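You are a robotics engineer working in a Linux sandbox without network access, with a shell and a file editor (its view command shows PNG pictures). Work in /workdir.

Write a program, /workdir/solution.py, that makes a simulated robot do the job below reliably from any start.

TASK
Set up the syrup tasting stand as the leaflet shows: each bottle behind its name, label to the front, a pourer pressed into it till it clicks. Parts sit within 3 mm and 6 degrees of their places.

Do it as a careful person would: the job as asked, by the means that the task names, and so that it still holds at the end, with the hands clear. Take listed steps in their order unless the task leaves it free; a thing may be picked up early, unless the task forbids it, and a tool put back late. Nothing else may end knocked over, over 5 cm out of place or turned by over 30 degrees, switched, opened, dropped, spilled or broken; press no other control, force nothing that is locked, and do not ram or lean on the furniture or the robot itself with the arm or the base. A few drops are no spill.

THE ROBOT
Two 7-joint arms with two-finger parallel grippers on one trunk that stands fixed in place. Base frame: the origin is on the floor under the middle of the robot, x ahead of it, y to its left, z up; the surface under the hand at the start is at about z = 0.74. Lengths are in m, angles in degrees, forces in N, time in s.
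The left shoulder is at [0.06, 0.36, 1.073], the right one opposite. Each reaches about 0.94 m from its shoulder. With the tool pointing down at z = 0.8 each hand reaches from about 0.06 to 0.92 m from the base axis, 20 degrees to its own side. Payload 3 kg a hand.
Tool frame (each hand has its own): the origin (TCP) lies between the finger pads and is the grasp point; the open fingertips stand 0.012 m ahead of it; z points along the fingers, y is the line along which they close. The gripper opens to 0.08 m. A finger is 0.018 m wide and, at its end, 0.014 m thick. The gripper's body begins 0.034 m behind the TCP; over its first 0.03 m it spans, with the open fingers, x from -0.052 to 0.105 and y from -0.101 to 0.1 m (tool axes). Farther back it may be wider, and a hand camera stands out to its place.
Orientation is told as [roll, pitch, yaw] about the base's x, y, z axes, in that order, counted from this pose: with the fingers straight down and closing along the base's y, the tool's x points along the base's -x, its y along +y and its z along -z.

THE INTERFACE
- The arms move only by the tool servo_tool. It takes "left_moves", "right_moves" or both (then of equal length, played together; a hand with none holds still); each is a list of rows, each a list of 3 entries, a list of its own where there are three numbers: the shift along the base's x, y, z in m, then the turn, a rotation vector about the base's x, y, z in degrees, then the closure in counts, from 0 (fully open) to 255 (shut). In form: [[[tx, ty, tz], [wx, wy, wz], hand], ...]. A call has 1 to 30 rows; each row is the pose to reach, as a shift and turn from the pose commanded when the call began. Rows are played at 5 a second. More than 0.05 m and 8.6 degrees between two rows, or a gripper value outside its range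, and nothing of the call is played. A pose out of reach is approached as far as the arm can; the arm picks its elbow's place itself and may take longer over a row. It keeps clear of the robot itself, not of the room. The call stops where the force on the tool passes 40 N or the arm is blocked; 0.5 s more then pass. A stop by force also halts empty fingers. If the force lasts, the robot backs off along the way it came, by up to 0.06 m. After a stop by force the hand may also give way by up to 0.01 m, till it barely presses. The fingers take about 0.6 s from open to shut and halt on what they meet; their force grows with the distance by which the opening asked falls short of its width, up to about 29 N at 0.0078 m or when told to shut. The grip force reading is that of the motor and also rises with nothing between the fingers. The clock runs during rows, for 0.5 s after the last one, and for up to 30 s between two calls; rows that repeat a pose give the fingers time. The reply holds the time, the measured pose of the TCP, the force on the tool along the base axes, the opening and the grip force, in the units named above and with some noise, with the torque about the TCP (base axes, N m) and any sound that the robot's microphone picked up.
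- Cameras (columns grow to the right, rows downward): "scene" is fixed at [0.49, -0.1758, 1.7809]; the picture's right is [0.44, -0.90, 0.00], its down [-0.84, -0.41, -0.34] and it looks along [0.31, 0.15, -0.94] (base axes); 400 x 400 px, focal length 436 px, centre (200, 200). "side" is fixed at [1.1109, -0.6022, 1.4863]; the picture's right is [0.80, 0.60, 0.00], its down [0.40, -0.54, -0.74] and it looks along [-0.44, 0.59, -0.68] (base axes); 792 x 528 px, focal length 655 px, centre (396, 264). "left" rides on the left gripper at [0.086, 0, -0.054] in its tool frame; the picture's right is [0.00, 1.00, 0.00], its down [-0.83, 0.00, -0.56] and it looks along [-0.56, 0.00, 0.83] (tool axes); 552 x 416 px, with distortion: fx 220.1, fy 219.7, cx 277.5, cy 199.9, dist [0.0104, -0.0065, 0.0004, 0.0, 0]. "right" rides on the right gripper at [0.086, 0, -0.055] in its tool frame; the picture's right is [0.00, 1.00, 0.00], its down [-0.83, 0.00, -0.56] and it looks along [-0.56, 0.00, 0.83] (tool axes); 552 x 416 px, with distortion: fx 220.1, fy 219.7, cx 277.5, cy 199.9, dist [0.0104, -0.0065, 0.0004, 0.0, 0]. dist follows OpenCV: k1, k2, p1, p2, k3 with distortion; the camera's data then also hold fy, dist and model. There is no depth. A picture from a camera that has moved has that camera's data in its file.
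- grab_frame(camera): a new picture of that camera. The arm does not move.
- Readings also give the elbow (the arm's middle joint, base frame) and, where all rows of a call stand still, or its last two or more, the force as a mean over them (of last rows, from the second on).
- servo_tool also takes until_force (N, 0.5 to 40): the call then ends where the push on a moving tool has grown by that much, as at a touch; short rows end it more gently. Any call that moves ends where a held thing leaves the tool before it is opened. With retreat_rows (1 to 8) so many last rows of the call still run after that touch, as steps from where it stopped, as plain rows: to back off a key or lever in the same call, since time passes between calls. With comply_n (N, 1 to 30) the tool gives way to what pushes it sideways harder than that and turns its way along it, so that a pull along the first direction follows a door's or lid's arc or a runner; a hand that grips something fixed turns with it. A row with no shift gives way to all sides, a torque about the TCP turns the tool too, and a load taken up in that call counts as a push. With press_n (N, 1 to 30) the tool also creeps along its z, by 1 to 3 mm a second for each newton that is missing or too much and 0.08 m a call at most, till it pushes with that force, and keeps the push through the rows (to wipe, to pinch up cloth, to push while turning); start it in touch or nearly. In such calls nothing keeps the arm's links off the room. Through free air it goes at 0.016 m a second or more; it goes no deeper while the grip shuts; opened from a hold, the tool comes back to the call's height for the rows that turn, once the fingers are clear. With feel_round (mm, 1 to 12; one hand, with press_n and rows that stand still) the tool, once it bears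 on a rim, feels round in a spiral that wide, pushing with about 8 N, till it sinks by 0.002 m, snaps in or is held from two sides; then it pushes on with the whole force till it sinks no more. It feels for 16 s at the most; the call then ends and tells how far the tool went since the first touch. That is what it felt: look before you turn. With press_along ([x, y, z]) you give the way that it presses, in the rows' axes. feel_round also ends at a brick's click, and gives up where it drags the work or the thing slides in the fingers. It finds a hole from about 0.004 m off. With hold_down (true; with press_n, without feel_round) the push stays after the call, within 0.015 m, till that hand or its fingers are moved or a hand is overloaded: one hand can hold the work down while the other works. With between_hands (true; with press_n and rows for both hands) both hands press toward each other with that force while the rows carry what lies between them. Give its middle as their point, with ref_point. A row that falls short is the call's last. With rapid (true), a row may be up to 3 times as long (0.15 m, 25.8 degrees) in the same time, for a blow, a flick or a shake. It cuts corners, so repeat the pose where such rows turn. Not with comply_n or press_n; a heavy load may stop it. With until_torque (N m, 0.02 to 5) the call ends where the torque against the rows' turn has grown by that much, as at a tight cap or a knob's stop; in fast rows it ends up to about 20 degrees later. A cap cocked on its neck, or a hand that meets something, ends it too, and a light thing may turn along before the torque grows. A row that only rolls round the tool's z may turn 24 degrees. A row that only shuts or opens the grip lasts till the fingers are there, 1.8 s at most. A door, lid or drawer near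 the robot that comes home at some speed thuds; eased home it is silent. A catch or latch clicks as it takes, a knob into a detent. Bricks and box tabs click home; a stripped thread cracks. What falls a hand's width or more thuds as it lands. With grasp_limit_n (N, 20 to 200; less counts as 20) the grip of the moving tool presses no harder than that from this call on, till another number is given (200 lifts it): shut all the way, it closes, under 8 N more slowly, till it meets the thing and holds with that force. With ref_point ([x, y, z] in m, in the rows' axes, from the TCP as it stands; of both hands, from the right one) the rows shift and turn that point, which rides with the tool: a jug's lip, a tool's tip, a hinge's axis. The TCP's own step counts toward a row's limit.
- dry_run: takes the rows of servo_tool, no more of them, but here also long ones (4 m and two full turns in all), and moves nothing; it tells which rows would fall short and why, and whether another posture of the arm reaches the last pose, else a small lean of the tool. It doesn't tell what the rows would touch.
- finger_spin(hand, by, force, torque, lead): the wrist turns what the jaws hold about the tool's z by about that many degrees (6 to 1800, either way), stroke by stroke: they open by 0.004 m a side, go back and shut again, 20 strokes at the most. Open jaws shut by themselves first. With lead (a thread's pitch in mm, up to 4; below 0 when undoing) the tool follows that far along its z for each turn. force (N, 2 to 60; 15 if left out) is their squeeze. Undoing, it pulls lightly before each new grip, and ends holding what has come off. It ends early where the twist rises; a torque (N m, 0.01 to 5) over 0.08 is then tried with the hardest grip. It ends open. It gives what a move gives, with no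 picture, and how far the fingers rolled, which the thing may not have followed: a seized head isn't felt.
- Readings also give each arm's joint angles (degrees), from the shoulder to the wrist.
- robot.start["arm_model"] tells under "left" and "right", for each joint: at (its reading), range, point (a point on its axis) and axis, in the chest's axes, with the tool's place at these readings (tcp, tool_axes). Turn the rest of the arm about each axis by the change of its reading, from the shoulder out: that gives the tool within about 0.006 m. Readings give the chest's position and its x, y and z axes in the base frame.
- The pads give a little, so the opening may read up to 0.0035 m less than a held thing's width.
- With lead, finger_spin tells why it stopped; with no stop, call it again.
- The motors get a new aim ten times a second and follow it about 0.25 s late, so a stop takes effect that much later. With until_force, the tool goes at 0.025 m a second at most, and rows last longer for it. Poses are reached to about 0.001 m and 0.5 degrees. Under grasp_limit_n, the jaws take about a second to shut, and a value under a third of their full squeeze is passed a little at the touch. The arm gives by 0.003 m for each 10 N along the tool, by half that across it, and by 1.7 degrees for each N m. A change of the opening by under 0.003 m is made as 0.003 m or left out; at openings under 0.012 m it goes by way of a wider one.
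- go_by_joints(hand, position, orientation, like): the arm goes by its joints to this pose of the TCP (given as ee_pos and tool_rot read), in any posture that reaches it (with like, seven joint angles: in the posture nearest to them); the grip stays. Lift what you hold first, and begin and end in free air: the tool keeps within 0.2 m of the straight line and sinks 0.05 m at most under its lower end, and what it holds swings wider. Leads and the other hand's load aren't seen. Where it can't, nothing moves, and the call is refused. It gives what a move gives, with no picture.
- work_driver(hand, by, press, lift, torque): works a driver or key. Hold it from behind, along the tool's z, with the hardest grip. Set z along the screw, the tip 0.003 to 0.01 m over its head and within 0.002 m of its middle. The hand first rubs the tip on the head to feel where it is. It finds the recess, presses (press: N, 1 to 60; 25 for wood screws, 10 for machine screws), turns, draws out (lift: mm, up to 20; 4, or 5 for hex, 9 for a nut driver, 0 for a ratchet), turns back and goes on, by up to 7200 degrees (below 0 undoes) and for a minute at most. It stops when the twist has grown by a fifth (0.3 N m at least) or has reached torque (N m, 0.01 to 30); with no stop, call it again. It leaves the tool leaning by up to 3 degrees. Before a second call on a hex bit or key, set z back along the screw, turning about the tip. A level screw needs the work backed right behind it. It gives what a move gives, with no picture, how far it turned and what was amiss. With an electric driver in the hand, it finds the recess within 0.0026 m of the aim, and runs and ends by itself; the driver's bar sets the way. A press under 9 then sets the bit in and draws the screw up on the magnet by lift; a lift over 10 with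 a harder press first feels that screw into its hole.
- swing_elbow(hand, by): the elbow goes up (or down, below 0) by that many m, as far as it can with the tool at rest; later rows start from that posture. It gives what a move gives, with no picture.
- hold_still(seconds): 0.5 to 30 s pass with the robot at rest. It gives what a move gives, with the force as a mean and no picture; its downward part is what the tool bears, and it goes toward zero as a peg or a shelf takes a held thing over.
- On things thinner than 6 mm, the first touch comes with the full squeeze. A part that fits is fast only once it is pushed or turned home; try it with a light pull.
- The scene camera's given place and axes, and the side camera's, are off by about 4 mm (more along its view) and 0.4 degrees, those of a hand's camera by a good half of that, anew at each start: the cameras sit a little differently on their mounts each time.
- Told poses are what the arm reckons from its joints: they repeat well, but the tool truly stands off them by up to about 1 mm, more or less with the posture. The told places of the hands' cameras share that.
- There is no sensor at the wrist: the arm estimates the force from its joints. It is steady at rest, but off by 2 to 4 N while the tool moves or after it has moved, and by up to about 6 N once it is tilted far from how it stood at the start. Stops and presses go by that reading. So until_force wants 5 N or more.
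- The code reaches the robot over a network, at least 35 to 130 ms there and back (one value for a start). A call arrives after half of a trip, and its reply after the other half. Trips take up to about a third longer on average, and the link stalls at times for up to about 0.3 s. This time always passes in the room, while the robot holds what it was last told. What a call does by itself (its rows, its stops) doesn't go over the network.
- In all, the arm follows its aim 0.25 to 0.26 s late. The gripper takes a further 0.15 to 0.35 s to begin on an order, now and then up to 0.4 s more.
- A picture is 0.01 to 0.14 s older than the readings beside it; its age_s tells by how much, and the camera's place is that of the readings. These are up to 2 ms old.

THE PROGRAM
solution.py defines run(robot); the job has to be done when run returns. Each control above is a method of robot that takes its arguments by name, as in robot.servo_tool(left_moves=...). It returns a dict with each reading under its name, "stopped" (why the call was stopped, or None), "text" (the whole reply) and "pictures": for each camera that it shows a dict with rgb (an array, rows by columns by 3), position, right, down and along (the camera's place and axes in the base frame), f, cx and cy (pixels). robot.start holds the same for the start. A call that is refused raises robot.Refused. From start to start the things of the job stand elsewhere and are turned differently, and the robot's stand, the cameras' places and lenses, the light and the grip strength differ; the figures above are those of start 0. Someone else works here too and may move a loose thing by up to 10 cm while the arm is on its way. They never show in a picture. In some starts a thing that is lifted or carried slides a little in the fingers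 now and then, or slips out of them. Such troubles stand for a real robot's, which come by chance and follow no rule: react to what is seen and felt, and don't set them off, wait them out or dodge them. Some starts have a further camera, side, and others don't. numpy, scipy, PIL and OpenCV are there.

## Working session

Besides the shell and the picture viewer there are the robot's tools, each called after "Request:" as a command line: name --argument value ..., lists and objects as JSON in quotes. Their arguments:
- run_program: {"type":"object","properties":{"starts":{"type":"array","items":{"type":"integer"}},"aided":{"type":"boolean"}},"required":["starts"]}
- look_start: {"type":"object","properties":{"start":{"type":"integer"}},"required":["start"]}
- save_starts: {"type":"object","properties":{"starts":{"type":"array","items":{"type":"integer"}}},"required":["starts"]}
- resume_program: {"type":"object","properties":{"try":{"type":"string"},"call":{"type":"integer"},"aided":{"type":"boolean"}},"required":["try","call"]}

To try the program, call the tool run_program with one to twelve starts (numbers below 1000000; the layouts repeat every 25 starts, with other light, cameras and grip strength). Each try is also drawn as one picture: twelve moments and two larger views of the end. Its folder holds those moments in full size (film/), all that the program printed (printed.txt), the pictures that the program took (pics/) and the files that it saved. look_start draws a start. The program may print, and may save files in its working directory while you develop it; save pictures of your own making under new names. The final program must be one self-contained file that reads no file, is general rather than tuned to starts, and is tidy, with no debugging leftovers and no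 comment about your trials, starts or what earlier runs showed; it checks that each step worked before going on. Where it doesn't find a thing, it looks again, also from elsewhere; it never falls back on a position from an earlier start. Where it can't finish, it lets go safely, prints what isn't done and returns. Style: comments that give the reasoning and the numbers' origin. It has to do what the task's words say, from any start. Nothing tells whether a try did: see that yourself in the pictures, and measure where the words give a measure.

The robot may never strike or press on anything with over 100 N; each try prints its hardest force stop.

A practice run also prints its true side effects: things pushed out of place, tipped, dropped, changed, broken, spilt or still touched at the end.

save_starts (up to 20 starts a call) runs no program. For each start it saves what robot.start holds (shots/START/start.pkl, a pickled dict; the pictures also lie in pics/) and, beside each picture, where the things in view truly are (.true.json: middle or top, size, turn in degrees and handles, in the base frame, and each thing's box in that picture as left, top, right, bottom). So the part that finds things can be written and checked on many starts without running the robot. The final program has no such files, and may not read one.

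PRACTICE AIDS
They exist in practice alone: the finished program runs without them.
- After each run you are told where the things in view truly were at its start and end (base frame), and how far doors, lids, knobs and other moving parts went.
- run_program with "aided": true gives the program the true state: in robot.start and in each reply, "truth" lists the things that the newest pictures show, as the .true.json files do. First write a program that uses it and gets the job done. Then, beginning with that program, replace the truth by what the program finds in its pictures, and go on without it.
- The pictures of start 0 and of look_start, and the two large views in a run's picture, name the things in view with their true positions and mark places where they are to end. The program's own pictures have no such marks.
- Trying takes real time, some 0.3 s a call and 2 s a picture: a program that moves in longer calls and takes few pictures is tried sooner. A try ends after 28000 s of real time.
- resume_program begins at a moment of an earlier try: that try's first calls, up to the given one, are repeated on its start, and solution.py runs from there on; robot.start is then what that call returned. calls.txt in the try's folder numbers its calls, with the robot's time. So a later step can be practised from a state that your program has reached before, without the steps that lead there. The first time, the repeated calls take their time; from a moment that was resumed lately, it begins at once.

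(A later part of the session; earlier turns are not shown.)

View /workdir/v/a.png

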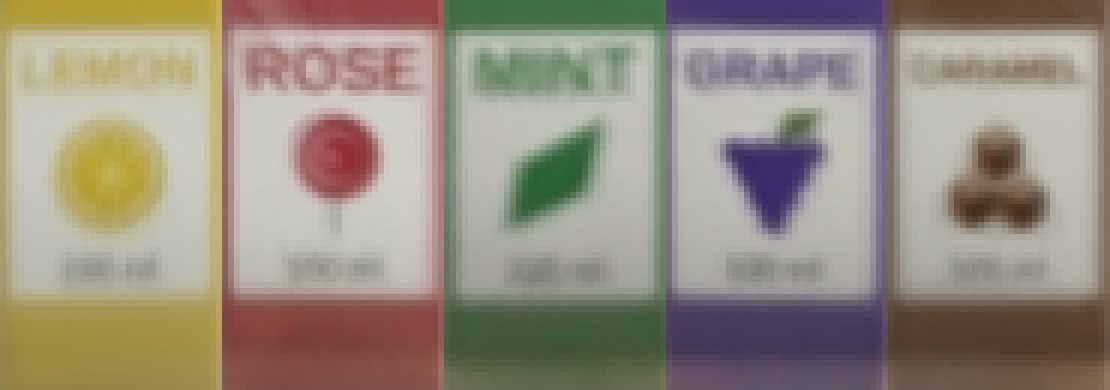

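```bash
cd /workdir && wc -l src/*.py && cat src/10_geometry.py src/20_shapes.py
```

```text
  297 src/10_geometry.py
  101 src/20_shapes.py
  211 src/30_vision.py
  239 src/40_scene.py
  160 src/50_hand.py
  345 src/60_plan.py
  316 src/70_job.py
 1669 total
import collections
import contextlib
import copy
import functools
import itertools

import cv2
import numpy as np
from scipy.linalg import block_diag
from scipy.ndimage import gaussian_filter1d
from scipy.sparse import coo_matrix
from scipy.sparse.csgraph import dijkstra
from scipy.spatial.transform import Rotation

# ---------------------------------------------------------------- geometry
# Lengths are in mm and angles in degrees throughout; a pose is a 4 x 4 matrix.

X, Y, Z = np.eye(3)
TABLE = 740.0


def frame(at=(0, 0, 0), turn=(0, 0, 0)):
    """The pose at a point, turned by a rotation vector."""
    pose = np.eye(4)
    pose[:3, :3] = cv2.Rodrigues(np.radians(np.array(turn, float)))[0]
    pose[:3, 3] = at
    return pose


def standing(x, y, z, yaw=0.0):
    return frame((x, y, z), (0, 0, yaw))


def flat(pose):
    """The nearest pose that stands on the table."""
    return standing(*pose[:2, 3], TABLE, yaw_of(pose))


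def inverse(pose):
    result = np.eye(4)
    result[:3, :3] = pose[:3, :3].T
    result[:3, 3] = -pose[:3, :3].T @ pose[:3, 3]
    return result


def apply(pose, points):
    return np.asarray(points, float) @ pose[:3, :3].T + pose[:3, 3]


def shifted(pose, by):
    return frame(by) @ pose


def rotation_vector(pose):
    return np.degrees(cv2.Rodrigues(np.ascontiguousarray(pose[:3, :3]))[0].ravel())


def yaw_of(pose):
    return np.degrees(np.arctan2(pose[1, 0] - pose[0, 1], pose[0, 0] + pose[1, 1]))


def lean_of(pose):
    return np.degrees(np.arccos(np.clip(pose[2, 2], -1, 1)))


def wrap(angle):
    return (angle + 180) % 360 - 180


def norm(vectors):
    return np.linalg.norm(vectors, axis=-1)


def unit(vectors):
    return vectors / np.maximum(norm(vectors), 1e-9)[..., None]


def ramp(values, zero, one):
    """0 at `zero`, 1 at `one` and beyond, linear between."""
    return np.clip((values - zero) / (one - zero), 0, 1)


class Boxes:
    """A set of boxes: their poses (... x 4 x 4) and half sizes (... x 3)."""

    def __init__(self, poses=(), halves=()):
        self.poses = np.reshape(poses, (-1, 4, 4))
        self.halves = np.reshape(halves, (-1, 3))

    def __add__(self, other):
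        return Boxes(np.concatenate([self.poses, other.poses]), np.concatenate([self.halves, other.halves]))

    def at(self, pose):
        """The boxes carried to a pose, or to each of several."""
        poses = np.reshape(pose, (-1, 1, 4, 4))
        return Boxes(poses @ self.poses, np.tile(self.halves, (len(poses), 1)))

    def grown(self, margin):
        return Boxes(self.poses, self.halves + margin)

    def corners(self):
        local = np.array(list(itertools.product((-1, 1), repeat=3))) * self.halves[:, None]
        return local @ self.poses[:, :3, :3].transpose(0, 2, 1) + self.poses[:, None, :3, 3]

    def contain(self, points):
        local = np.einsum('pbi,bij->pbj', points[:, None] - self.poses[:, :3, 3], self.poses[:, :3, :3])
        return (np.abs(local) <= self.halves).all(2).any(1)

    def limits(self):
        """The least and the greatest x, y and z."""
        corners = self.corners().reshape(-1, 3)
        return np.array([corners.min(0), corners.max(0)])

    def cut(self, eye, points):
        """Which lines of sight from the eye to the points pass through which box (points x boxes)."""
        axes, middles = self.poses[:, :3, :3], self.poses[:, :3, 3]
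        start = np.einsum('bi,bij->bj', eye - middles, axes)
        way = np.einsum('pi,bij->pbj', points - eye, axes) + 1e-9
        near, far = (-self.halves - start) / way, (self.halves - start) / way
        enter, leave = np.minimum(near, far).max(2), np.maximum(near, far).min(2)
        return (enter < leave) & (enter < 1) & (leave > 0)

    def room(self, spots):
        """How far spots (... x 2) on the table are from the boxes, seen from above, in a map of 2 mm cells."""
        free = np.ones((1000, 1000), np.uint8)
        for corners in self.corners()[..., :2] / 2 + (0, 500):
            cv2.fillConvexPoly(free, cv2.convexHull(np.rint(corners).astype(np.int32)), 0)
        cells = np.rint(spots / 2 + (0, 500)).astype(int).clip(0, 999)
        return 2 * np.minimum(cv2.distanceTransform(free, cv2.DIST_L2, 5), 500)[cells[..., 1], cells[..., 0]]

    def gap(self, other, horizon=30.0):
        """The least distance to another set, up to the horizon; never overrated (separating axes)."""
        apart = other.poses[None, :, :3, 3] - self.poses[:, None, :3, 3]
        span = [np.einsum('bij,bj->bi', np.abs(s.poses[:, :3, :3]), s.halves) for s in (self, other)]
        i, j = np.nonzero((np.abs(apart) < span[0][:, None] + span[1][None] + horizon).all(2))
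        if not len(i):
            return horizon
        a, b = self.poses[i, :3, :3].transpose(0, 2, 1), other.poses[j, :3, :3].transpose(0, 2, 1)
        crossed = np.cross(a[:, :, None], b[:, None]).reshape(-1, 9, 3) + 1e-6 * a[:, :1]
        axes = np.concatenate([a, b, unit(crossed)], 1)
        extent = sum((np.abs(axes @ own.transpose(0, 2, 1)) * halves[:, None]).sum(2)
                     for own, halves in ((a, self.halves[i]), (b, other.halves[j])))
        return min(horizon, (np.abs((axes * apart[i, j][:, None]).sum(2)) - extent).max(1).min())


def block(x, y, z, pose=np.eye(4)):
    """One box, given by its limits along each axis."""
    limits = np.array([x, y, z], float)
    return Boxes(pose @ frame(limits.mean(1)), np.ptp(limits, axis=1) / 2)


def together(box_sets):
    box_sets = [Boxes(), *box_sets]
    return Boxes(np.concatenate([s.poses for s in box_sets]), np.concatenate([s.halves for s in box_sets]))


class Shape:
    """A rigid shape: boxes for collisions and hiding, edges to fit, and colour probes to search with."""

    def __init__(self, colour, spacing=2.5):
        self.colour, self.spacing = colour, spacing
        self.boxes = Boxes()
        self.probes = []
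        # One row for each sample: point, tangent, the normals of the two faces, rounding, box, is a mark.
        self.edges = np.zeros((0, 15))

    def _samples(self, points, tangents, first, second, rounding=0.0, mark=False):
        rows = np.zeros((len(points), 15))
        for column, vectors in zip((0, 3, 6, 9), (points, tangents, first, second)):
            rows[:, column:column + 3] = vectors
        rows[:, 12:] = rounding, len(self.boxes.halves) - 1, mark
        self.edges = np.vstack([self.edges, rows])

    def _line(self, start, end, *faces, **kind):
        count = max(1, int(norm(end - start) / self.spacing))
        shares = (np.arange(count)[:, None] + 1) / (count + 1)
        self._samples(start + shares * (end - start), unit(end - start), *faces, **kind)

    def _circle(self, z, radius):
        angles = np.linspace(0, 2 * np.pi, int(2 * np.pi * radius / self.spacing), endpoint=False)
        out = np.outer(np.cos(angles), X) + np.outer(np.sin(angles), Y)
        return z * Z + radius * out, np.cross(Z, out), out

    def box(self, x, y, z, rounding=0.0):
        added = block(x, y, z)
        self.boxes += added
        middle, half = added.poses[0, :3, 3], added.halves[0] - rounding
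        for axis, a, b in itertools.product(range(3), (-1, 1), (-1, 1)):
            along, first, second = np.roll(np.eye(3), -axis, 0) * [[1], [a], [b]]
            at = middle + (first + second) * half
            self._line(at - along * half, at + along * half, first, second, rounding=rounding)
        return self

    def cylinder(self, radius, z):
        self.boxes += block((-radius, radius), (-radius, radius), z)
        self._line(z[0] * Z, z[1] * Z, 0, 0, rounding=radius)
        for height, face in zip(z, (-Z, Z)):
            points, tangents, out = self._circle(height, radius)
            self._samples(points, tangents, face, out)
        return self

    def solid(self, boxes):
        """Volume whose edges are not worth fitting."""
        self.boxes += boxes
        return self

    def mark(self, start, end, face, darker):
        """An edge drawn on a face, with the direction of its darker side."""
        self._line(np.array(start, float), np.array(end, float), face, darker, mark=True)
        return self

    def recess(self, x, y, z, length, width):
        """A darker rectangle in the top of the last box."""
        for along, out in ((X * length, Y * width), (Y * width, X * length)):
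            for side in (-1, 1):
                at = np.array([x, y, z]) + side * out / 2
                self.mark(at - along / 2, at + along / 2, Z, -side * unit(out))
        return self

    def bore(self, z, radius):
        """A darker circle in the top of the last cylinder."""
        points, tangents, out = self._circle(z, radius)
        self._samples(points, tangents, Z, -out, mark=True)
        return self

    def probe(self, xs, ys, zs, weight=1.0, colour=None):
        """Points that should show the colour, or should not if the weight is negative."""
        points = np.array(list(itertools.product(xs, ys, zs)), float)
        self.probes.append((colour or self.colour, points, weight))
        return self

    def cloud(self):
        """Probes for a search in any attitude: just inside the edges, and well outside them."""
        if not self.colour:
            return self.probes
        rows = self.edges[self.edges[:, 14] == 0]
        rows = rows[::len(rows) // 70 + 1]
        points, first, second, rounding = rows[:, :3], rows[:, 6:9], rows[:, 9:12], rows[:, 12:13]
        outside = np.vstack([points + (rounding + 9) * face for face in (first, second)])
        return [(self.colour, points - 2 * (first + second), 1.0),
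                (self.colour, outside[~self.boxes.grown(6).contain(outside)], -0.3)]

    def apart(self, pose, other):
        """How far the shape's corners lie apart in two poses."""
        return norm(self.boxes.at(pose).corners() - self.boxes.at(other).corners()).max()

    def resting(self, turn=(0, 0, 0)):
        """The pose in which the shape, turned so, rests on z = 0 with its middle over the origin."""
        low, high = self.boxes.at(frame(turn=turn)).limits()
        return frame((*-(low + high)[:2] / 2, -low[2]), turn)

    def contour(self, eye):
        """The edge samples that show from the eye: points, tangents, inward directions, boxes, marks."""
        points, tangents, first, second = (self.edges[:, k:k + 3] for k in (0, 3, 6, 9))
        rounding, boxes, marks = self.edges[:, 12:13], self.edges[:, 13].astype(int), self.edges[:, 14] > 0
        rays = unit(points - eye)
        across = unit(np.cross(tangents, rays))
        # A mark seen at a grazing angle is too narrow to tell its two sides apart.
        pick = marks & ((first * rays).sum(1) < -0.3)
        found = [(points[pick], tangents[pick], second[pick], boxes[pick], marks[pick])]
        for out in (across, -across):
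            pick = ~marks & ((out * first).sum(1) >= 0) & ((out * second).sum(1) >= 0)
            found.append(((points + rounding * out)[pick], tangents[pick], -out[pick], boxes[pick], marks[pick]))
        return [np.concatenate(column) for column in zip(*found)]


class Part:
    """A thing and where it is believed to be: on the table, or in a holder (another part or a hand)."""

    def __init__(self, name, shape, local=None, holder=None):
        self.name, self.shape, self.local, self.holder = name, shape, local, holder
        self.nominal, self.lost, self.seat = local, local is None, None

    @property
    def known(self):
        return not self.lost and (self.holder is None or self.holder.known)

    @property
    def stands(self):
        """Whether it is upright on the bare table."""
        return self.known and not self.holder and lean_of(self.local) < 1 and abs(self.local[2, 3] - TABLE) < 0.5

    @property
    def pose(self):
        return self.holder.pose @ self.local if self.holder else self.local

    @property
    def boxes(self):
        return self.shape.boxes.at(self.pose)

    def put(self, pose, holder=None, seat=None):
        self.local = self.nominal = inverse(holder.pose) @ pose if holder else pose
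        self.holder, self.seat, self.lost = holder, seat, False

    def within(self, other):
        return self is other or (self.holder is not None and self.holder.within(other))


# ---------------------------------------------------------------- the parts of the kit
# Each has its origin in the middle of its foot, with z up and its front toward -y. The sizes were
# measured in pictures, and checked with the fingers' opening and by touch.

FLAVOURS = ('lemon', 'rose', 'mint', 'grape', 'caramel')
POCKETS = (-112, -56, 0, 56, 112)
SOCKETS = (-140, 140)


def base_shape():
    shape = Shape('wood', 4).box((-160, 160), (-68, 68), (1.5, 26))
    for x in POCKETS:
        shape.recess(x, 6, 26, 42, 42)
    for x in SOCKETS:
        shape.recess(x, 50, 26, 19.3, 19.3)
    shape.recess(0, -43.3, 26, 242.8, 33.5)
    shape.probe(range(-150, 151, 25), (-62, 60), [24]).probe((-152, 152), (-40, -10, 20), [24])
    shape.probe(range(-150, 151, 50), (-82, 82), [24], -1).probe((-174, 174), (-45, 0, 45), [24], -1)
    return shape


def grid_shape():
    shape = Shape(None).box((-120, 120), (-15, 15), (0, 16), rounding=1.5)
    for x in range(-110, 111, 10):
        shape.recess(x, 0, 16, 4, 20)
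    shape.probe(range(-110, 111, 10), (-5, 5), [16], 1, 'striped')
    shape.probe(range(-110, 111, 20), (-28, 28), [16], -0.5, 'striped')
    return shape.probe((-135, 135), (-5, 5), [16], -0.3, 'striped')


def bottle_shape(flavour):
    shape = Shape(flavour).box((-18.9, 18.9), (-18.9, 18.9), (0, 76), rounding=2.5)
    shape.cylinder(9.8, (80, 98)).bore(98, 7)
    shape.probe((-14, 0, 14), (-14, 0, 14), [72]).probe([0], [0], (10, 40, 90))
    return shape.probe((-30, 30), (-14, 14), [72], -0.5).probe((-14, 14), (-30, 30), [72], -0.5)


def pourer_shape():
    shape = Shape('dark', 1.5).cylinder(6.6, (2.4, 14)).cylinder(10.8, (15.3, 27.8))
    shape.solid(block((-3, 3), (-13, 8), (28.5, 61)) + block((-3, 3), (-3, 3), (0, 2)))
    return shape.probe((-5, 5), (-5, 5), [22], 0.4)


def post_shape():
    shape = Shape('dark').box((-9, 9), (-9, 9), (0, 175))
    return shape.probe((-4, 4), (-4, 4), (40, 90, 140)).probe((-22, 22), [0], (40, 90, 140), -0.5)


def sign_shape():
    shape = Shape('teal', 4).box((-158, 158), (-2, 2), (0, 60))
    shape.probe(range(-150, 151, 20), [0], (20, 52), 2)
    return shape.probe((-170, 170), [0], (20, 52), -0.5)


def wooden_block(length, width, height):
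    x, y = length / 2, width / 2
    shape = Shape('wood').box((-x, x), (-y, y), (0, height))
    shape.probe(np.linspace(6 - x, x - 6, 7), (6 - y, y - 6), [height - 2])
    shape.probe(np.linspace(6 - x, x - 6, 4), (-y - 12, y + 12), [height - 2], -0.7)
    return shape.probe((-x - 12, x + 12), (6 - y, y - 6), [height - 2], -0.7)


def leaflet_shape():
    """An A3 sheet leaning back on a stand. It is only an obstacle, told by its drawings of sign and base."""
    slope = frame(turn=(-31, 0, 0))
    shape = Shape(None).solid(block((-215, 215), (-5, 10), (0, 310), slope) + block((-215, 215), (0, 160), (0, 5)))
    for colour, spots in (('teal', ((-70, 97), (-45, 94), (-20, 91), (30, 106), (55, 103), (85, 100))),
                          ('wood', ((-180, 199), (-150, 195), (-120, 191), (115, 84), (150, 84), (190, 84)))):
        shape.probes.append((colour, apply(slope, [(x, 0, z) for x, z in spots]), 1.0))
    return shape


def pads_shape():
    """The edges of the open fingers' black pads, in the tool frame."""
    shape = Shape(None, 0.25).solid(block((0, 0), (0, 0), (0, 0)))
    for side in (-1, 1):
        shape.mark((9, side * 49.3, -4), (9, side * 49.3, 8), X, -side * Y)
        shape.mark((9, side * 41, 9.2), (9, side * 48, 9.2), X, -Z)
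        shape.mark((-9, side * 40.5, -5.5), (-9, side * 45, -5.5), X, Z)
    return shape


def finger_boxes(opening):
    """Both fingers in the tool frame; they slant outward toward the gripper's body."""
    finger = together(block(*limits) for limits in (
        ((-9, 9), (0, 14), (-10, 12)), ((-10, 10), (4, 21), (-22, -10)), ((-11, 11), (8, 28), (-34, -22))))
    return finger.at([standing(0, opening / 2, 0), standing(0, -opening / 2, 0, 180)])


# The rest of the hand: body, a housing on one side, the camera on the other, the wrist and its knob.
HAND = together(block(*limits) for limits in (
    ((-21, 21), (-101, 101), (-112, -34)), ((-52, -20), (-16, 16), (-80, -40)), ((20, 112), (-14, 14), (-83, -47)),
    ((-45, 45), (-45, 45), (-260, -110)), ((-20, 20), (-95, 95), (-150, -110))))
# About the wrist's middle, x toward the shoulder. The forearm rises to the elbow and bulges inward.
WRIST = block((-135, 50), (-58, 58), (-50, 80))
FOREARMS = {name: block((-50, 260), across, (-52, 52), frame(turn=-15 * Y))
            for name, across in (('left', (-58, 130)), ('right', (-130, 58)))}
BODY_EDGE = block((-19, 19), (-101, 101), (-42, -35))  # as much of the body as its own camera sees
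TABLE_TOP = block((400, 1400), (-700, 700), (TABLE - 50, TABLE))
```

```bash
cd /workdir && cat src/30_vision.py
```

```text
# ---------------------------------------------------------------- pictures

# Hue limits and least saturation of each colour, once the picture is balanced on the white table.
HUES = {'rose': (-17, 7, 0.28), 'caramel': (9, 26.5, 0.26), 'wood': (26.5, 40, 0.32), 'lemon': (41, 58, 0.38),
        'mint': (116, 150, 0.24), 'teal': (155, 196, 0.15), 'grape': (244, 274, 0.24)}


def has_colour(rgb, colour):
    """How surely balanced pixels (rows x columns x 3) are of that colour, from 0 to 1."""
    hue, saturation, value = cv2.split(cv2.cvtColor(np.maximum(rgb, 0), cv2.COLOR_RGB2HSV))
    if colour == 'dark':
        return ramp(value, 0.42, 0.30) * ramp(saturation, 0.5, 0.3)
    if colour == 'white':
        return ramp(value, 0.42, 0.55) * ramp(saturation, 0.2, 0.12)
    low, high, least = HUES[colour]
    off = np.abs(wrap(hue - (low + high) / 2)) - (high - low) / 2
    return ramp(off, 1.5, -1.5) * ramp(saturation, least - 0.06, least + 0.06) * ramp(value, 0.05, 0.12)


class Camera:
    """A camera's traits: the correction to its told pose, how well that is known, and how it shows white."""

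    def __init__(self, shift, turn):
        self.correction, self.white = np.eye(4), None
        self.information = np.diag(np.repeat([shift, turn], 3) ** -2.0)


class View:
    """One picture, with the camera's pose and what of the robot was in the way."""

    def __init__(self, picture, camera):
        self.camera = camera
        self.told = frame(1000 * np.asarray(picture['position']))
        left, _, right = np.linalg.svd(np.array([picture[axis] for axis in ('right', 'down', 'along')]).T)
        self.told[:3, :3] = left @ right
        self.focal = np.array([picture['f'], picture.get('fy', picture['f'])])
        self.centre = np.array([picture['cx'], picture['cy']]) - 0.5  # from the picture's corner to its first pixel
        self.lens = picture.get('dist', np.zeros(5))
        self.rgb = picture['rgb'].astype(np.float32)
        self.free, self.masks = None, {}
        self.hide(Boxes())
        # The cast stays the same for a camera, and its first picture is mostly of the table.
        if camera.white is None:
            camera.white = self._white()
        self.rgb /= camera.white

    def hide(self, boxes):
        """Note what of the robot is in the way; `free` marks the pixels that it and the border leave."""
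        self.blind = boxes
        self.free = np.pad(np.ones(np.subtract(self.rgb.shape[:2], 6), np.float32), 3)
        for corners in boxes.corners():
            cv2.fillConvexPoly(self.free, cv2.convexHull(np.rint(self.pixels(corners)).astype(np.int32)), 0)

    def unhidden(self):
        view = copy.copy(self)
        view.hide(Boxes())
        return view

    @property
    def pose(self):
        return self.told @ self.camera.correction

    @property
    def eye(self):
        return self.pose[:3, 3]

    def _white(self):
        """The table's colour: the brighter half of what shows where the table is."""
        points = np.array(list(itertools.product(range(570, 950, 10), range(-550, 550, 10), [TABLE])), float)
        colours = self.sample(self.rgb, self.pixels(points[self.sees(points)]))
        brightness = colours.min(1)
        return np.median(colours[brightness >= np.percentile(brightness, 60)], 0)

    def pixels(self, points):
        local = apply(inverse(self.pose), points)
        x, y = np.moveaxis(np.clip(local[..., :2] / np.maximum(local[..., 2:], 1e-3), -3, 3), -1, 0)
        k1, k2, p1, p2, k3 = self.lens
        r2 = np.minimum(x * x + y * y, 4)
        radial = 1 + r2 * (k1 + r2 * (k2 + r2 * k3))
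        return self.centre + self.focal * np.stack([x * radial + 2 * p1 * x * y + p2 * (r2 + 2 * x * x),
                                                    y * radial + 2 * p2 * x * y + p1 * (r2 + 2 * y * y)], -1)

    def sees(self, points, obstacles=Boxes()):
        pixels = self.pixels(points)
        inside = ((pixels > 3) & (pixels < np.subtract(self.rgb.shape[1::-1], 4))).all(1)
        return inside & ~(obstacles + self.blind).cut(self.eye, points).any(1)

    @staticmethod
    def sample(image, pixels):
        """The image's values at a list or a table of pixel positions."""
        if not len(pixels):
            return np.zeros(pixels.shape[:-1] + image.shape[2:])
        table = pixels.astype(np.float32).reshape(len(pixels), -1, 2)
        return cv2.remap(image, table, None, cv2.INTER_LINEAR, borderMode=cv2.BORDER_REPLICATE).reshape(
            pixels.shape[:-1] + image.shape[2:])

    def mask(self, colour):
        """Where the picture has a colour, or the grid's grey stripes."""
        if colour not in self.masks:
            smooth = cv2.GaussianBlur(self.rgb, (0, 0), 0.8)
            if colour == 'striped':
                value = smooth.max(2)
                dips = cv2.morphologyEx(value, cv2.MORPH_BLACKHAT, np.ones((9, 9), np.uint8))
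                dips *= ramp(np.ptp(smooth, axis=2), 0.16, 0.08)
                self.masks[colour] = ramp(cv2.GaussianBlur(dips, (0, 0), 2.5), 0.03, 0.1)
            else:
                self.masks[colour] = has_colour(smooth, colour)
        return self.masks[colour]

    def edges(self, part, others, reach):
        """Look for the part's edges within `reach` steps of where they are expected.

        A step is a pixel, or from close by the 0.8 mm to which the shapes are true. Returns the expected
        points, the steps that each moves across its edge for 1 mm along x, y and z, how many steps
        further in the edge was found, and how clear it is (0 to 1)."""
        pose, eye = part.pose, self.eye
        points, tangents, inward, boxes, marks = part.shape.contour(apply(inverse(pose), eye))
        points, tangents, inward = apply(pose, points), tangents @ pose[:3, :3].T, inward @ pose[:3, :3].T
        # An edge with more of the same part behind it is no outline.
        ends = np.where(marks[:, None], points, 2 * (points - inward) - eye)
        hidden = part.boxes.grown(-0.2).cut(eye, ends) & (boxes[:, None] != np.arange(len(part.boxes.halves)))
        keep = self.sees(points, others) & ~hidden.any(1)
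        if not keep.any():
            return np.zeros((0, 3)), np.zeros((0, 3)), np.zeros(0), np.zeros(0)
        points, tangents, inward, marks = points[keep], tangents[keep], inward[keep], marks[keep]
        at = self.pixels(points)
        motion = np.stack([self.pixels(points + axis) - at for axis in (X, Y, Z)], 2)
        along = unit(np.einsum('pij,pj->pi', motion, tangents))
        across = along[:, ::-1] * (1, -1)
        across *= np.sign(np.einsum('pi,pij,pj->p', across, motion, inward))[:, None]
        size = np.maximum(0.8 * self.focal[0] / norm(points - eye), 1)[:, None]
        # Profiles across the edge in half steps, each the mean of three neighbouring lines.
        steps = np.arange(-2 * reach - 6, 2 * reach + 7) / 2
        lines = at[:, None] + steps[:, None] * (size * across)[:, None]
        profiles = sum(self.sample(self.rgb, lines + k * along[:, None]) for k in (-1, 0, 1)) / 3
        slopes = 2 * gaussian_filter1d(profiles, 1.5, axis=1, order=1)
        strength = np.where(marks[:, None], np.maximum(-slopes.mean(2), 0), norm(slopes) / np.sqrt(3))
        clear = ramp(strength, 0.008, 0.04)
        if part.shape.colour:
            # At the outline the part's colour has to begin; other edges count for little.
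            own = has_colour(gaussian_filter1d(profiles, 1.5, axis=1), part.shape.colour)
            begins = np.maximum(np.roll(own, -5, 1), np.roll(own, -3, 1)) - np.roll(own, 6, 1)
            clear *= np.where(marks[:, None], 1, 0.15 + 0.85 * np.clip(begins, 0, 1))
        peaks = (strength > np.roll(strength, 1, 1)) & (strength >= np.roll(strength, -1, 1))
        clear *= peaks & (np.abs(steps) <= reach)
        rows = np.arange(len(at))
        best = np.clip((clear * strength ** 0.5 * np.exp(-(steps / reach) ** 2)).argmax(1), 1, len(steps) - 2)
        before, peak, after = (strength[rows, best + k] for k in (-1, 0, 1))
        offsets = steps[best] + np.clip(0.25 * (after - before) / (2 * peak - before - after + 1e-9), -0.5, 0.5)
        return points, np.einsum('pi,pij->pj', across / size, motion), offsets, clear[rows, best]


# How far a pose may be off before a fit: along and about x, y and z. For a part in a holder these are
# its own axes, for others the robot's.
TUMBLED = (6, 6, 6, 8, 8, 8)
ON_TABLE = (15, 15, 1e-3, 1e-4, 1e-4, 15)
NUDGED = (3, 3, 1e-3, 1e-4, 1e-4, 3)
STAYED = (1.5, 1.5, 1e-3, 1e-4, 1e-4, 1)
PLAY = (0.6, 0.6, 0.1, 0.05, 0.05, 0.2)  # in a hole


def pivot(part):
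    return part.pose if part.holder else frame(part.pose[:3, 3])


def fit(views, parts, loose, cameras=(), reaches=(6, 4, 3, 2, 2), noise=1.0):
    """Move the loose parts (part: its doubt) and the cameras till the models' edges meet the pictures'.

    What a loose part holds moves with it and counts for it. Returns, for each part involved, how many
    edge samples should show and the share of them that do."""
    parts = [part for part in parts if part.known]
    others = {part: [other for other in parts if other is not part]
              for part in parts if any(part.within(root) for root in loose)}
    movers = list(loose) + list(cameras)
    prior = block_diag(*(np.diag(np.power(doubt, -2.0)) for doubt in loose.values()),
                       *(camera.information for camera in cameras))
    moved = np.zeros(len(prior))
    for reach in reaches:
        rows, found = [], []
        for part, view in itertools.product(others, views):
            hiding = together(other.boxes.grown(1.0) for other in others[part])
            points, gain, offsets, clear = view.edges(part, hiding, reach)
            row = np.zeros((len(points), len(movers), 6))
            for k, mover in enumerate(movers):
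                if mover is view.camera or part.within(mover):
                    pose, sign = (view.pose, -1) if mover is view.camera else (pivot(mover), 1)
                    row[:, k, :3] = sign * gain @ pose[:3, :3]
                    row[:, k, 3:] = sign * np.radians(np.cross(points - pose[:3, 3], gain) @ pose[:3, :3])
            rows.append(row.reshape(len(points), len(prior)))
            found.append((part, offsets, clear))
        rows, offsets, clear = np.vstack(rows), *(np.concatenate([f[k] for f in found]) for k in (1, 2))
        step = np.zeros(len(prior))
        for scale in np.geomspace(reach, max(0.5, reach / 4), 5):
            weighted = rows.T * (clear / (noise * (1 + ((offsets - rows @ step) / scale) ** 2)) ** 2)
            information = weighted @ rows + prior
            step = np.linalg.solve(information, weighted @ offsets - prior @ moved)
        moved += step
        for mover, change in zip(movers, step.reshape(-1, 6)):
            if mover in loose:
                about = inverse(mover.pose) @ pivot(mover)
                mover.local = mover.local @ about @ frame(change[:3], change[3:]) @ inverse(about)
            else:
                mover.correction = mover.correction @ frame(change[:3], change[3:])
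    for k, camera in enumerate(cameras, len(loose)):
        camera.information = np.linalg.inv(np.linalg.inv(information)[6 * k:6 * k + 6, 6 * k:6 * k + 6])
    met = (np.abs(offsets - rows @ step) < 1.0) & (clear > 0.3)
    owner = np.concatenate([[list(others).index(part)] * len(values) for part, values, _ in found])
    return {part: (int((owner == k).sum()), met[owner == k].sum() / max(1, (owner == k).sum()))
            for k, part in enumerate(others)}
```

```bash
cd /workdir && cat src/40_scene.py
```

```text
class Floorplan:
    """Level slices through the room: at each cell, the share of the pictures that show a colour there."""

    CELL, PAD = 3.0, 80
    XS, YS = np.arange(450, 1150, CELL), np.arange(-680, 680, CELL)

    def __init__(self, views):
        self.views, self.slices = views, {}

    def slice(self, colour, z):
        z = 2 * round(z / 2)
        if (colour, z) not in self.slices:
            points = np.stack(np.meshgrid(self.XS, self.YS, [z], indexing='ij'), -1)[:, :, 0]
            votes, voters = 0, 0
            for view in self.views:
                pixels = view.pixels(points)
                free = view.sample(view.free, pixels)
                votes, voters = votes + free * view.sample(view.mask(colour), pixels), voters + free
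            # One picture alone cannot tell how far away a colour is.
            self.slices[colour, z] = np.pad(votes / np.maximum(voters, 2.5), self.PAD)
        return self.slices[colour, z]

    def search(self, probes, yaws):
        """Slide and turn the probes over the table: the best agreement (1 at most) and its pose."""
        best = (-np.inf, None)
        for yaw in yaws:
            score = np.zeros((len(self.XS), len(self.YS)), np.float32)
            for colour, points, weight in probes:
                for x, y, z in apply(standing(0, 0, TABLE, yaw), points):
                    i, j = self.PAD + round(x / self.CELL), self.PAD + round(y / self.CELL)
                    score += weight * self.slice(colour, z)[i:i + len(self.XS), j:j + len(self.YS)]
            i, j = np.unravel_index(score.argmax(), score.shape)
            if score[i, j] > best[0]:
                best = (score[i, j], standing(self.XS[i], self.YS[j], TABLE, yaw))
        return best[0] / sum(len(points) * weight for _, points, weight in probes if weight > 0), best[1]

    def tumble(self, shape, taken):
        """A few poses, in any attitude, in which a shape fills a blob of its colour that nothing known explains."""
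        probes, random = shape.cloud(), np.random.default_rng(len(self.views))
        cell = np.array([self.CELL, self.CELL, 4])
        origin = np.array([self.XS[0], self.YS[0], TABLE - 2]) - self.PAD * cell * (1, 1, 0)
        votes = np.stack([self.slice(probes[0][0], origin[2] + k * cell[2]) for k in range(36)], -1)
        votes[..., [0, -1]] = 0
        cells = np.argwhere(votes > 0.3)
        for some in np.array_split(cells, len(cells) // 20000 + 1):
            votes[tuple(some[taken.contain(origin + some * cell)].T)] = 0
        chances = votes[tuple(cells.T)].astype(float) ** 6
        if not chances.any():
            return []
        points = np.vstack([points for _, points, _ in probes])
        weights = np.concatenate([[weight] * len(points) for _, points, weight in probes])
        middle = points[weights > 0].mean(0)

        def agreement(turns, places):
            at = (points - middle) @ turns.as_matrix().transpose(0, 2, 1) + places[:, None]
            index = np.rint((at - origin) / cell).astype(int).clip(0, np.subtract(votes.shape, 1))
            return votes[tuple(index.T)].T @ weights

        # Of many random poses the better ones climb on in ever smaller random steps.
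        places = origin + cell * random.choice(cells, 6000, p=chances / chances.sum())
        turns = Rotation.random(len(places), random)
        scores, size = agreement(turns, places), norm(points - middle).max()
        for count, step in zip(np.geomspace(1500, 60, 80).astype(int), np.geomspace(12, 1.5, 80)):
            keep = np.argsort(-scores)[:count]
            scores, places, turns = scores[keep], places[keep], turns[keep]
            tried = (Rotation.from_rotvec(random.normal(0, step / size, (count, 3))) * turns,
                     places + random.normal(0, step / 2, (count, 3)))
            gain = agreement(*tried) - scores
            turns[gain > 0], places[gain > 0] = (values[gain > 0] for values in tried)
            scores += np.maximum(gain, 0)
        poses = []
        for k in np.argsort(-scores):
            pose = frame(places[k], turns[int(k)].as_rotvec(degrees=True)) @ frame(-middle)
            if all(norm(apply(pose, points) - apply(other, points)).mean() > 8 for other in poses):
                poses.append(pose)
        return poses[:5]

    def front_edge(self):
        """The x at which the white table begins."""
        white = self.slice('white', TABLE)[self.PAD:-self.PAD, self.PAD:-self.PAD][:, np.abs(self.YS) < 400]
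        return self.XS[np.argmax(np.median(white, 1) > 0.5)]


class Scene:
    """What is believed about the things on the table."""

    def __init__(self):
        self.base, self.grid = Part('base', base_shape()), Part('drip grid', grid_shape())
        self.bottles = [Part(f'{flavour} bottle', bottle_shape(flavour)) for flavour in FLAVOURS]
        self.pourer_block = Part('pourer block', wooden_block(140, 90, 20))
        self.pourers = [Part('pourer', pourer_shape(), standing(x, y, 8), self.pourer_block)
                        for x, y in ((-45, -25), (0, -25), (45, -25), (-22.5, 25), (22.5, 25))]
        self.post_block = Part('post block', wooden_block(130, 50, 24))
        self.posts = [Part('post', post_shape(), standing(x, 0, 6), self.post_block) for x in (-35, 35)]
        self.rest = Part('sign rest', wooden_block(120, 44, 20))
        self.sign = Part('sign', sign_shape(), standing(0, 0, 5), self.rest)
        self.leaflet = Part('leaflet', leaflet_shape())
        self.kit = [self.grid, *self.bottles, *self.pourers, *self.posts, self.sign]
        self.parts = [self.base, self.pourer_block, self.post_block, self.rest, self.leaflet, *self.kit]
        self.unread = set(self.bottles)  # those whose label has not been found yet
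        self.alarms = []  # things that seemed gone: the part, its pose and the eye
        self.front_edge = None

    def members(self, root):
        return [part for part in self.parts if part.within(root) and (part is root or not part.lost)]

    def obstacles(self, *without, exactly=None):
        return together(part.boxes for part in self.parts
                        if part.known and part is not exactly and not any(part.within(other) for other in without))

    def beyond_edge(self):
        return block((0, self.front_edge), (-900, 900), (TABLE, TABLE + 1))

    def loose(self):
        """The parts that stand safely on the bare table, and may be set aside."""
        return [part for part in (self.grid, *self.bottles) if part.stands]

    def astray(self):
        """The parts that have fallen, and lie or stand where they should not."""
        return [part for part in self.kit if part.known and not part.holder and part not in self.loose()]

    def support(self, root, report):
        """How many edge samples of a thing and its load should show, and the share that do."""
        counts, shares = np.array([report.get(part, (0, 0)) for part in self.members(root)]).T
        return counts.sum(), counts @ shares / max(1, counts.sum())

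    def find(self, root, plan):
        """Search the whole table for a thing with what it holds. True if its edges bear the find out."""
        last, tries = root.local, []
        probes = [(colour, apply(self._relative(part, root), points), weight)
                  for part in self.members(root) for colour, points, weight in part.shape.probes]
        yaws = (range(0, 90, 10) if root in self.bottles else
                range(-180, 180, 3) if root in (self.base, self.pourer_block) else range(-180, 0, 2))
        agreement, pose = plan.search(probes, yaws)
        if root is self.leaflet and agreement > 0.2:
            root.put(pose)
        if root is self.leaflet:
            return root.known
        # Colour alone cannot tell the base's front from its back, nor one slot of the grid from the next.
        variants = ([standing(0, 0, 0, yaw) for yaw in (0, 180)] if root is self.base else
                    [frame((x, 0, 0)) for x in (-10, 0, 10)] if root is self.grid else [np.eye(4)])
        guesses = [(pose @ variant, ON_TABLE) for variant in variants]
        if last is not None:
            guesses.append((flat(last), ON_TABLE))
        if last is not None and root in self.kit:
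            poses = [last, *plan.tumble(root.shape, self.obstacles(root).grown(3))]
            guesses += [(pose @ variant, TUMBLED) for pose in poses for variant in variants]
        for guess, doubt in guesses:
            root.put(guess)
            count, share = self.support(root, fit(plan.views, self.parts, {root: doubt}))
            # With more freedom any fit gets a little better.
            tries.append((count * share * (1 if doubt is TUMBLED else 1.15), share, root.local))
        _, share, pose = max(tries, key=lambda entry: entry[0] * entry[1])
        if share < 0.35:
            root.local, root.lost = last, True
            return False
        root.put(flat(pose) if lean_of(pose) < 4 and abs(pose[2, 3] - TABLE) < 4 else pose)
        if root in self.bottles:
            self.unread.add(root)
        return True

    @staticmethod
    def _relative(part, root):
        return np.eye(4) if part is root else Scene._relative(part.holder, root) @ part.local

    def colour_share(self, root, view):
        """The share of a thing's probes in sight that show its colour."""
        seen = [1.0]
        for part in self.members(root):
            for colour, points, weight in part.shape.probes:
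                points = apply(part.pose, points)
                points = points[view.sees(points, self.obstacles(part).grown(2)) & (weight > 0)]
                seen += list(view.sample(view.mask(colour), view.pixels(points)))
        return np.mean(seen)

    def watch(self, view, focus=None):
        """Refit the thing at hand in a new picture, and mark as lost whatever is no longer where it was.

        The other things keep their poses: a glimpse at the picture's edge knows less than the survey did."""
        before = {part: part.local for part in self.parts if part.known and not part.holder and part.shape.edges.size}
        report = fit([view], self.parts, dict.fromkeys(before, NUDGED)) if before else {}
        for root, pose in before.items():
            root.local = pose
        for root, pose in before.items():
            count, share, moved = *self.support(root, report), False
            if focus and focus.within(root):
                count, share, moved = self.pinpoint(root, view)
            # Glare and shade can spoil the edges, so the colour has to be gone too unless they are many.
            gone = count >= 40 and share < 0.3 and (self.colour_share(root, view) < 0.45
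                                                     or count >= 150 and share < 0.15)
            # If it has seemed gone from here before and was found in the same place, this view misleads.
            if (moved or gone) and not any(part is root and norm(eye - view.eye) < 40 and root.shape.apart(pose, was) < 6
                                           for part, was, eye in self.alarms):
                self.alarms.append((root, pose, view.eye))
                root.lost = True

    def pinpoint(self, root, view):
        """Refit a thing on the table, and what it holds within its play: the support, and whether it has moved."""
        start, held = root.local, [part for part in self.members(root) if part.holder]

        def attempt(guess, doubt, loose):
            root.local = guess
            for part in held:
                part.local = part.nominal
            count, share = self.support(root, fit([view], self.parts, {root: doubt} | dict.fromkeys(loose, PLAY)))
            return count * share, root.local, count, share

        # A fit can stick on parallel edges a few millimetres off, so others start from around it.
        stayed = attempt(start, STAYED, ())
        ways = apply(standing(0, 0, 0, yaw_of(start)), 8 * np.array([0 * X, X, -X, Y, -Y]))
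        met, pose, *_ = max((attempt(shifted(start, way), ON_TABLE, ()) for way in ways), key=lambda entry: entry[0])
        better = met > 1.2 * stayed[0] + 5
        moved = better and root.shape.apart(pose, start) > 6
        return *attempt(pose if better and not moved else start, STAYED, held)[2:], moved

    def label_votes(self, bottle, views):
        """For each face of a bottle, votes for (+) or against (-) the label: four patches of paper round an emblem."""
        spots = [(x + dx, -19.2, z + dz) for x, z in ((0, 41), (-12, 32), (12, 32), (-12, 48), (12, 48))
                 for dx, dz in itertools.product((-1, 0, 1), (-2, 0, 2))]
        votes, others = np.zeros(4), self.obstacles(bottle).grown(2)
        for quarter, view in itertools.product(range(4), views):
            face = bottle.pose @ standing(0, 0, 0, 90 * quarter)
            points = apply(face, spots)
            sight = view.eye - points.mean(0)
            # A face seen from far, or at a grazing angle, is too blurred to have a full vote.
            weight = ramp(unit(sight) @ -face[:3, 1], 0.2, 0.4) * ramp(norm(sight), 800, 450)
            if weight and view.sees(points, others).all():
                # Paper is paler than the emblem by about 0.3 of white; mirror images on bare glaze by under 0.1.
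                emblem, *paper = view.sample(view.rgb, view.pixels(points)).min(1).reshape(5, -1).mean(1)
                votes[quarter] += weight * np.clip((min(paper) - emblem - 0.08) / 0.07, -1, 1)
        return votes

    def read_label(self, bottle, views):
        """Turn the bottle's frame so that its front is the likeliest face; returns the lead in votes."""
        votes = self.label_votes(bottle, views)
        bottle.put(bottle.pose @ standing(0, 0, 0, 90 * votes.argmax()))
        return np.diff(np.sort(votes))[-1]
```

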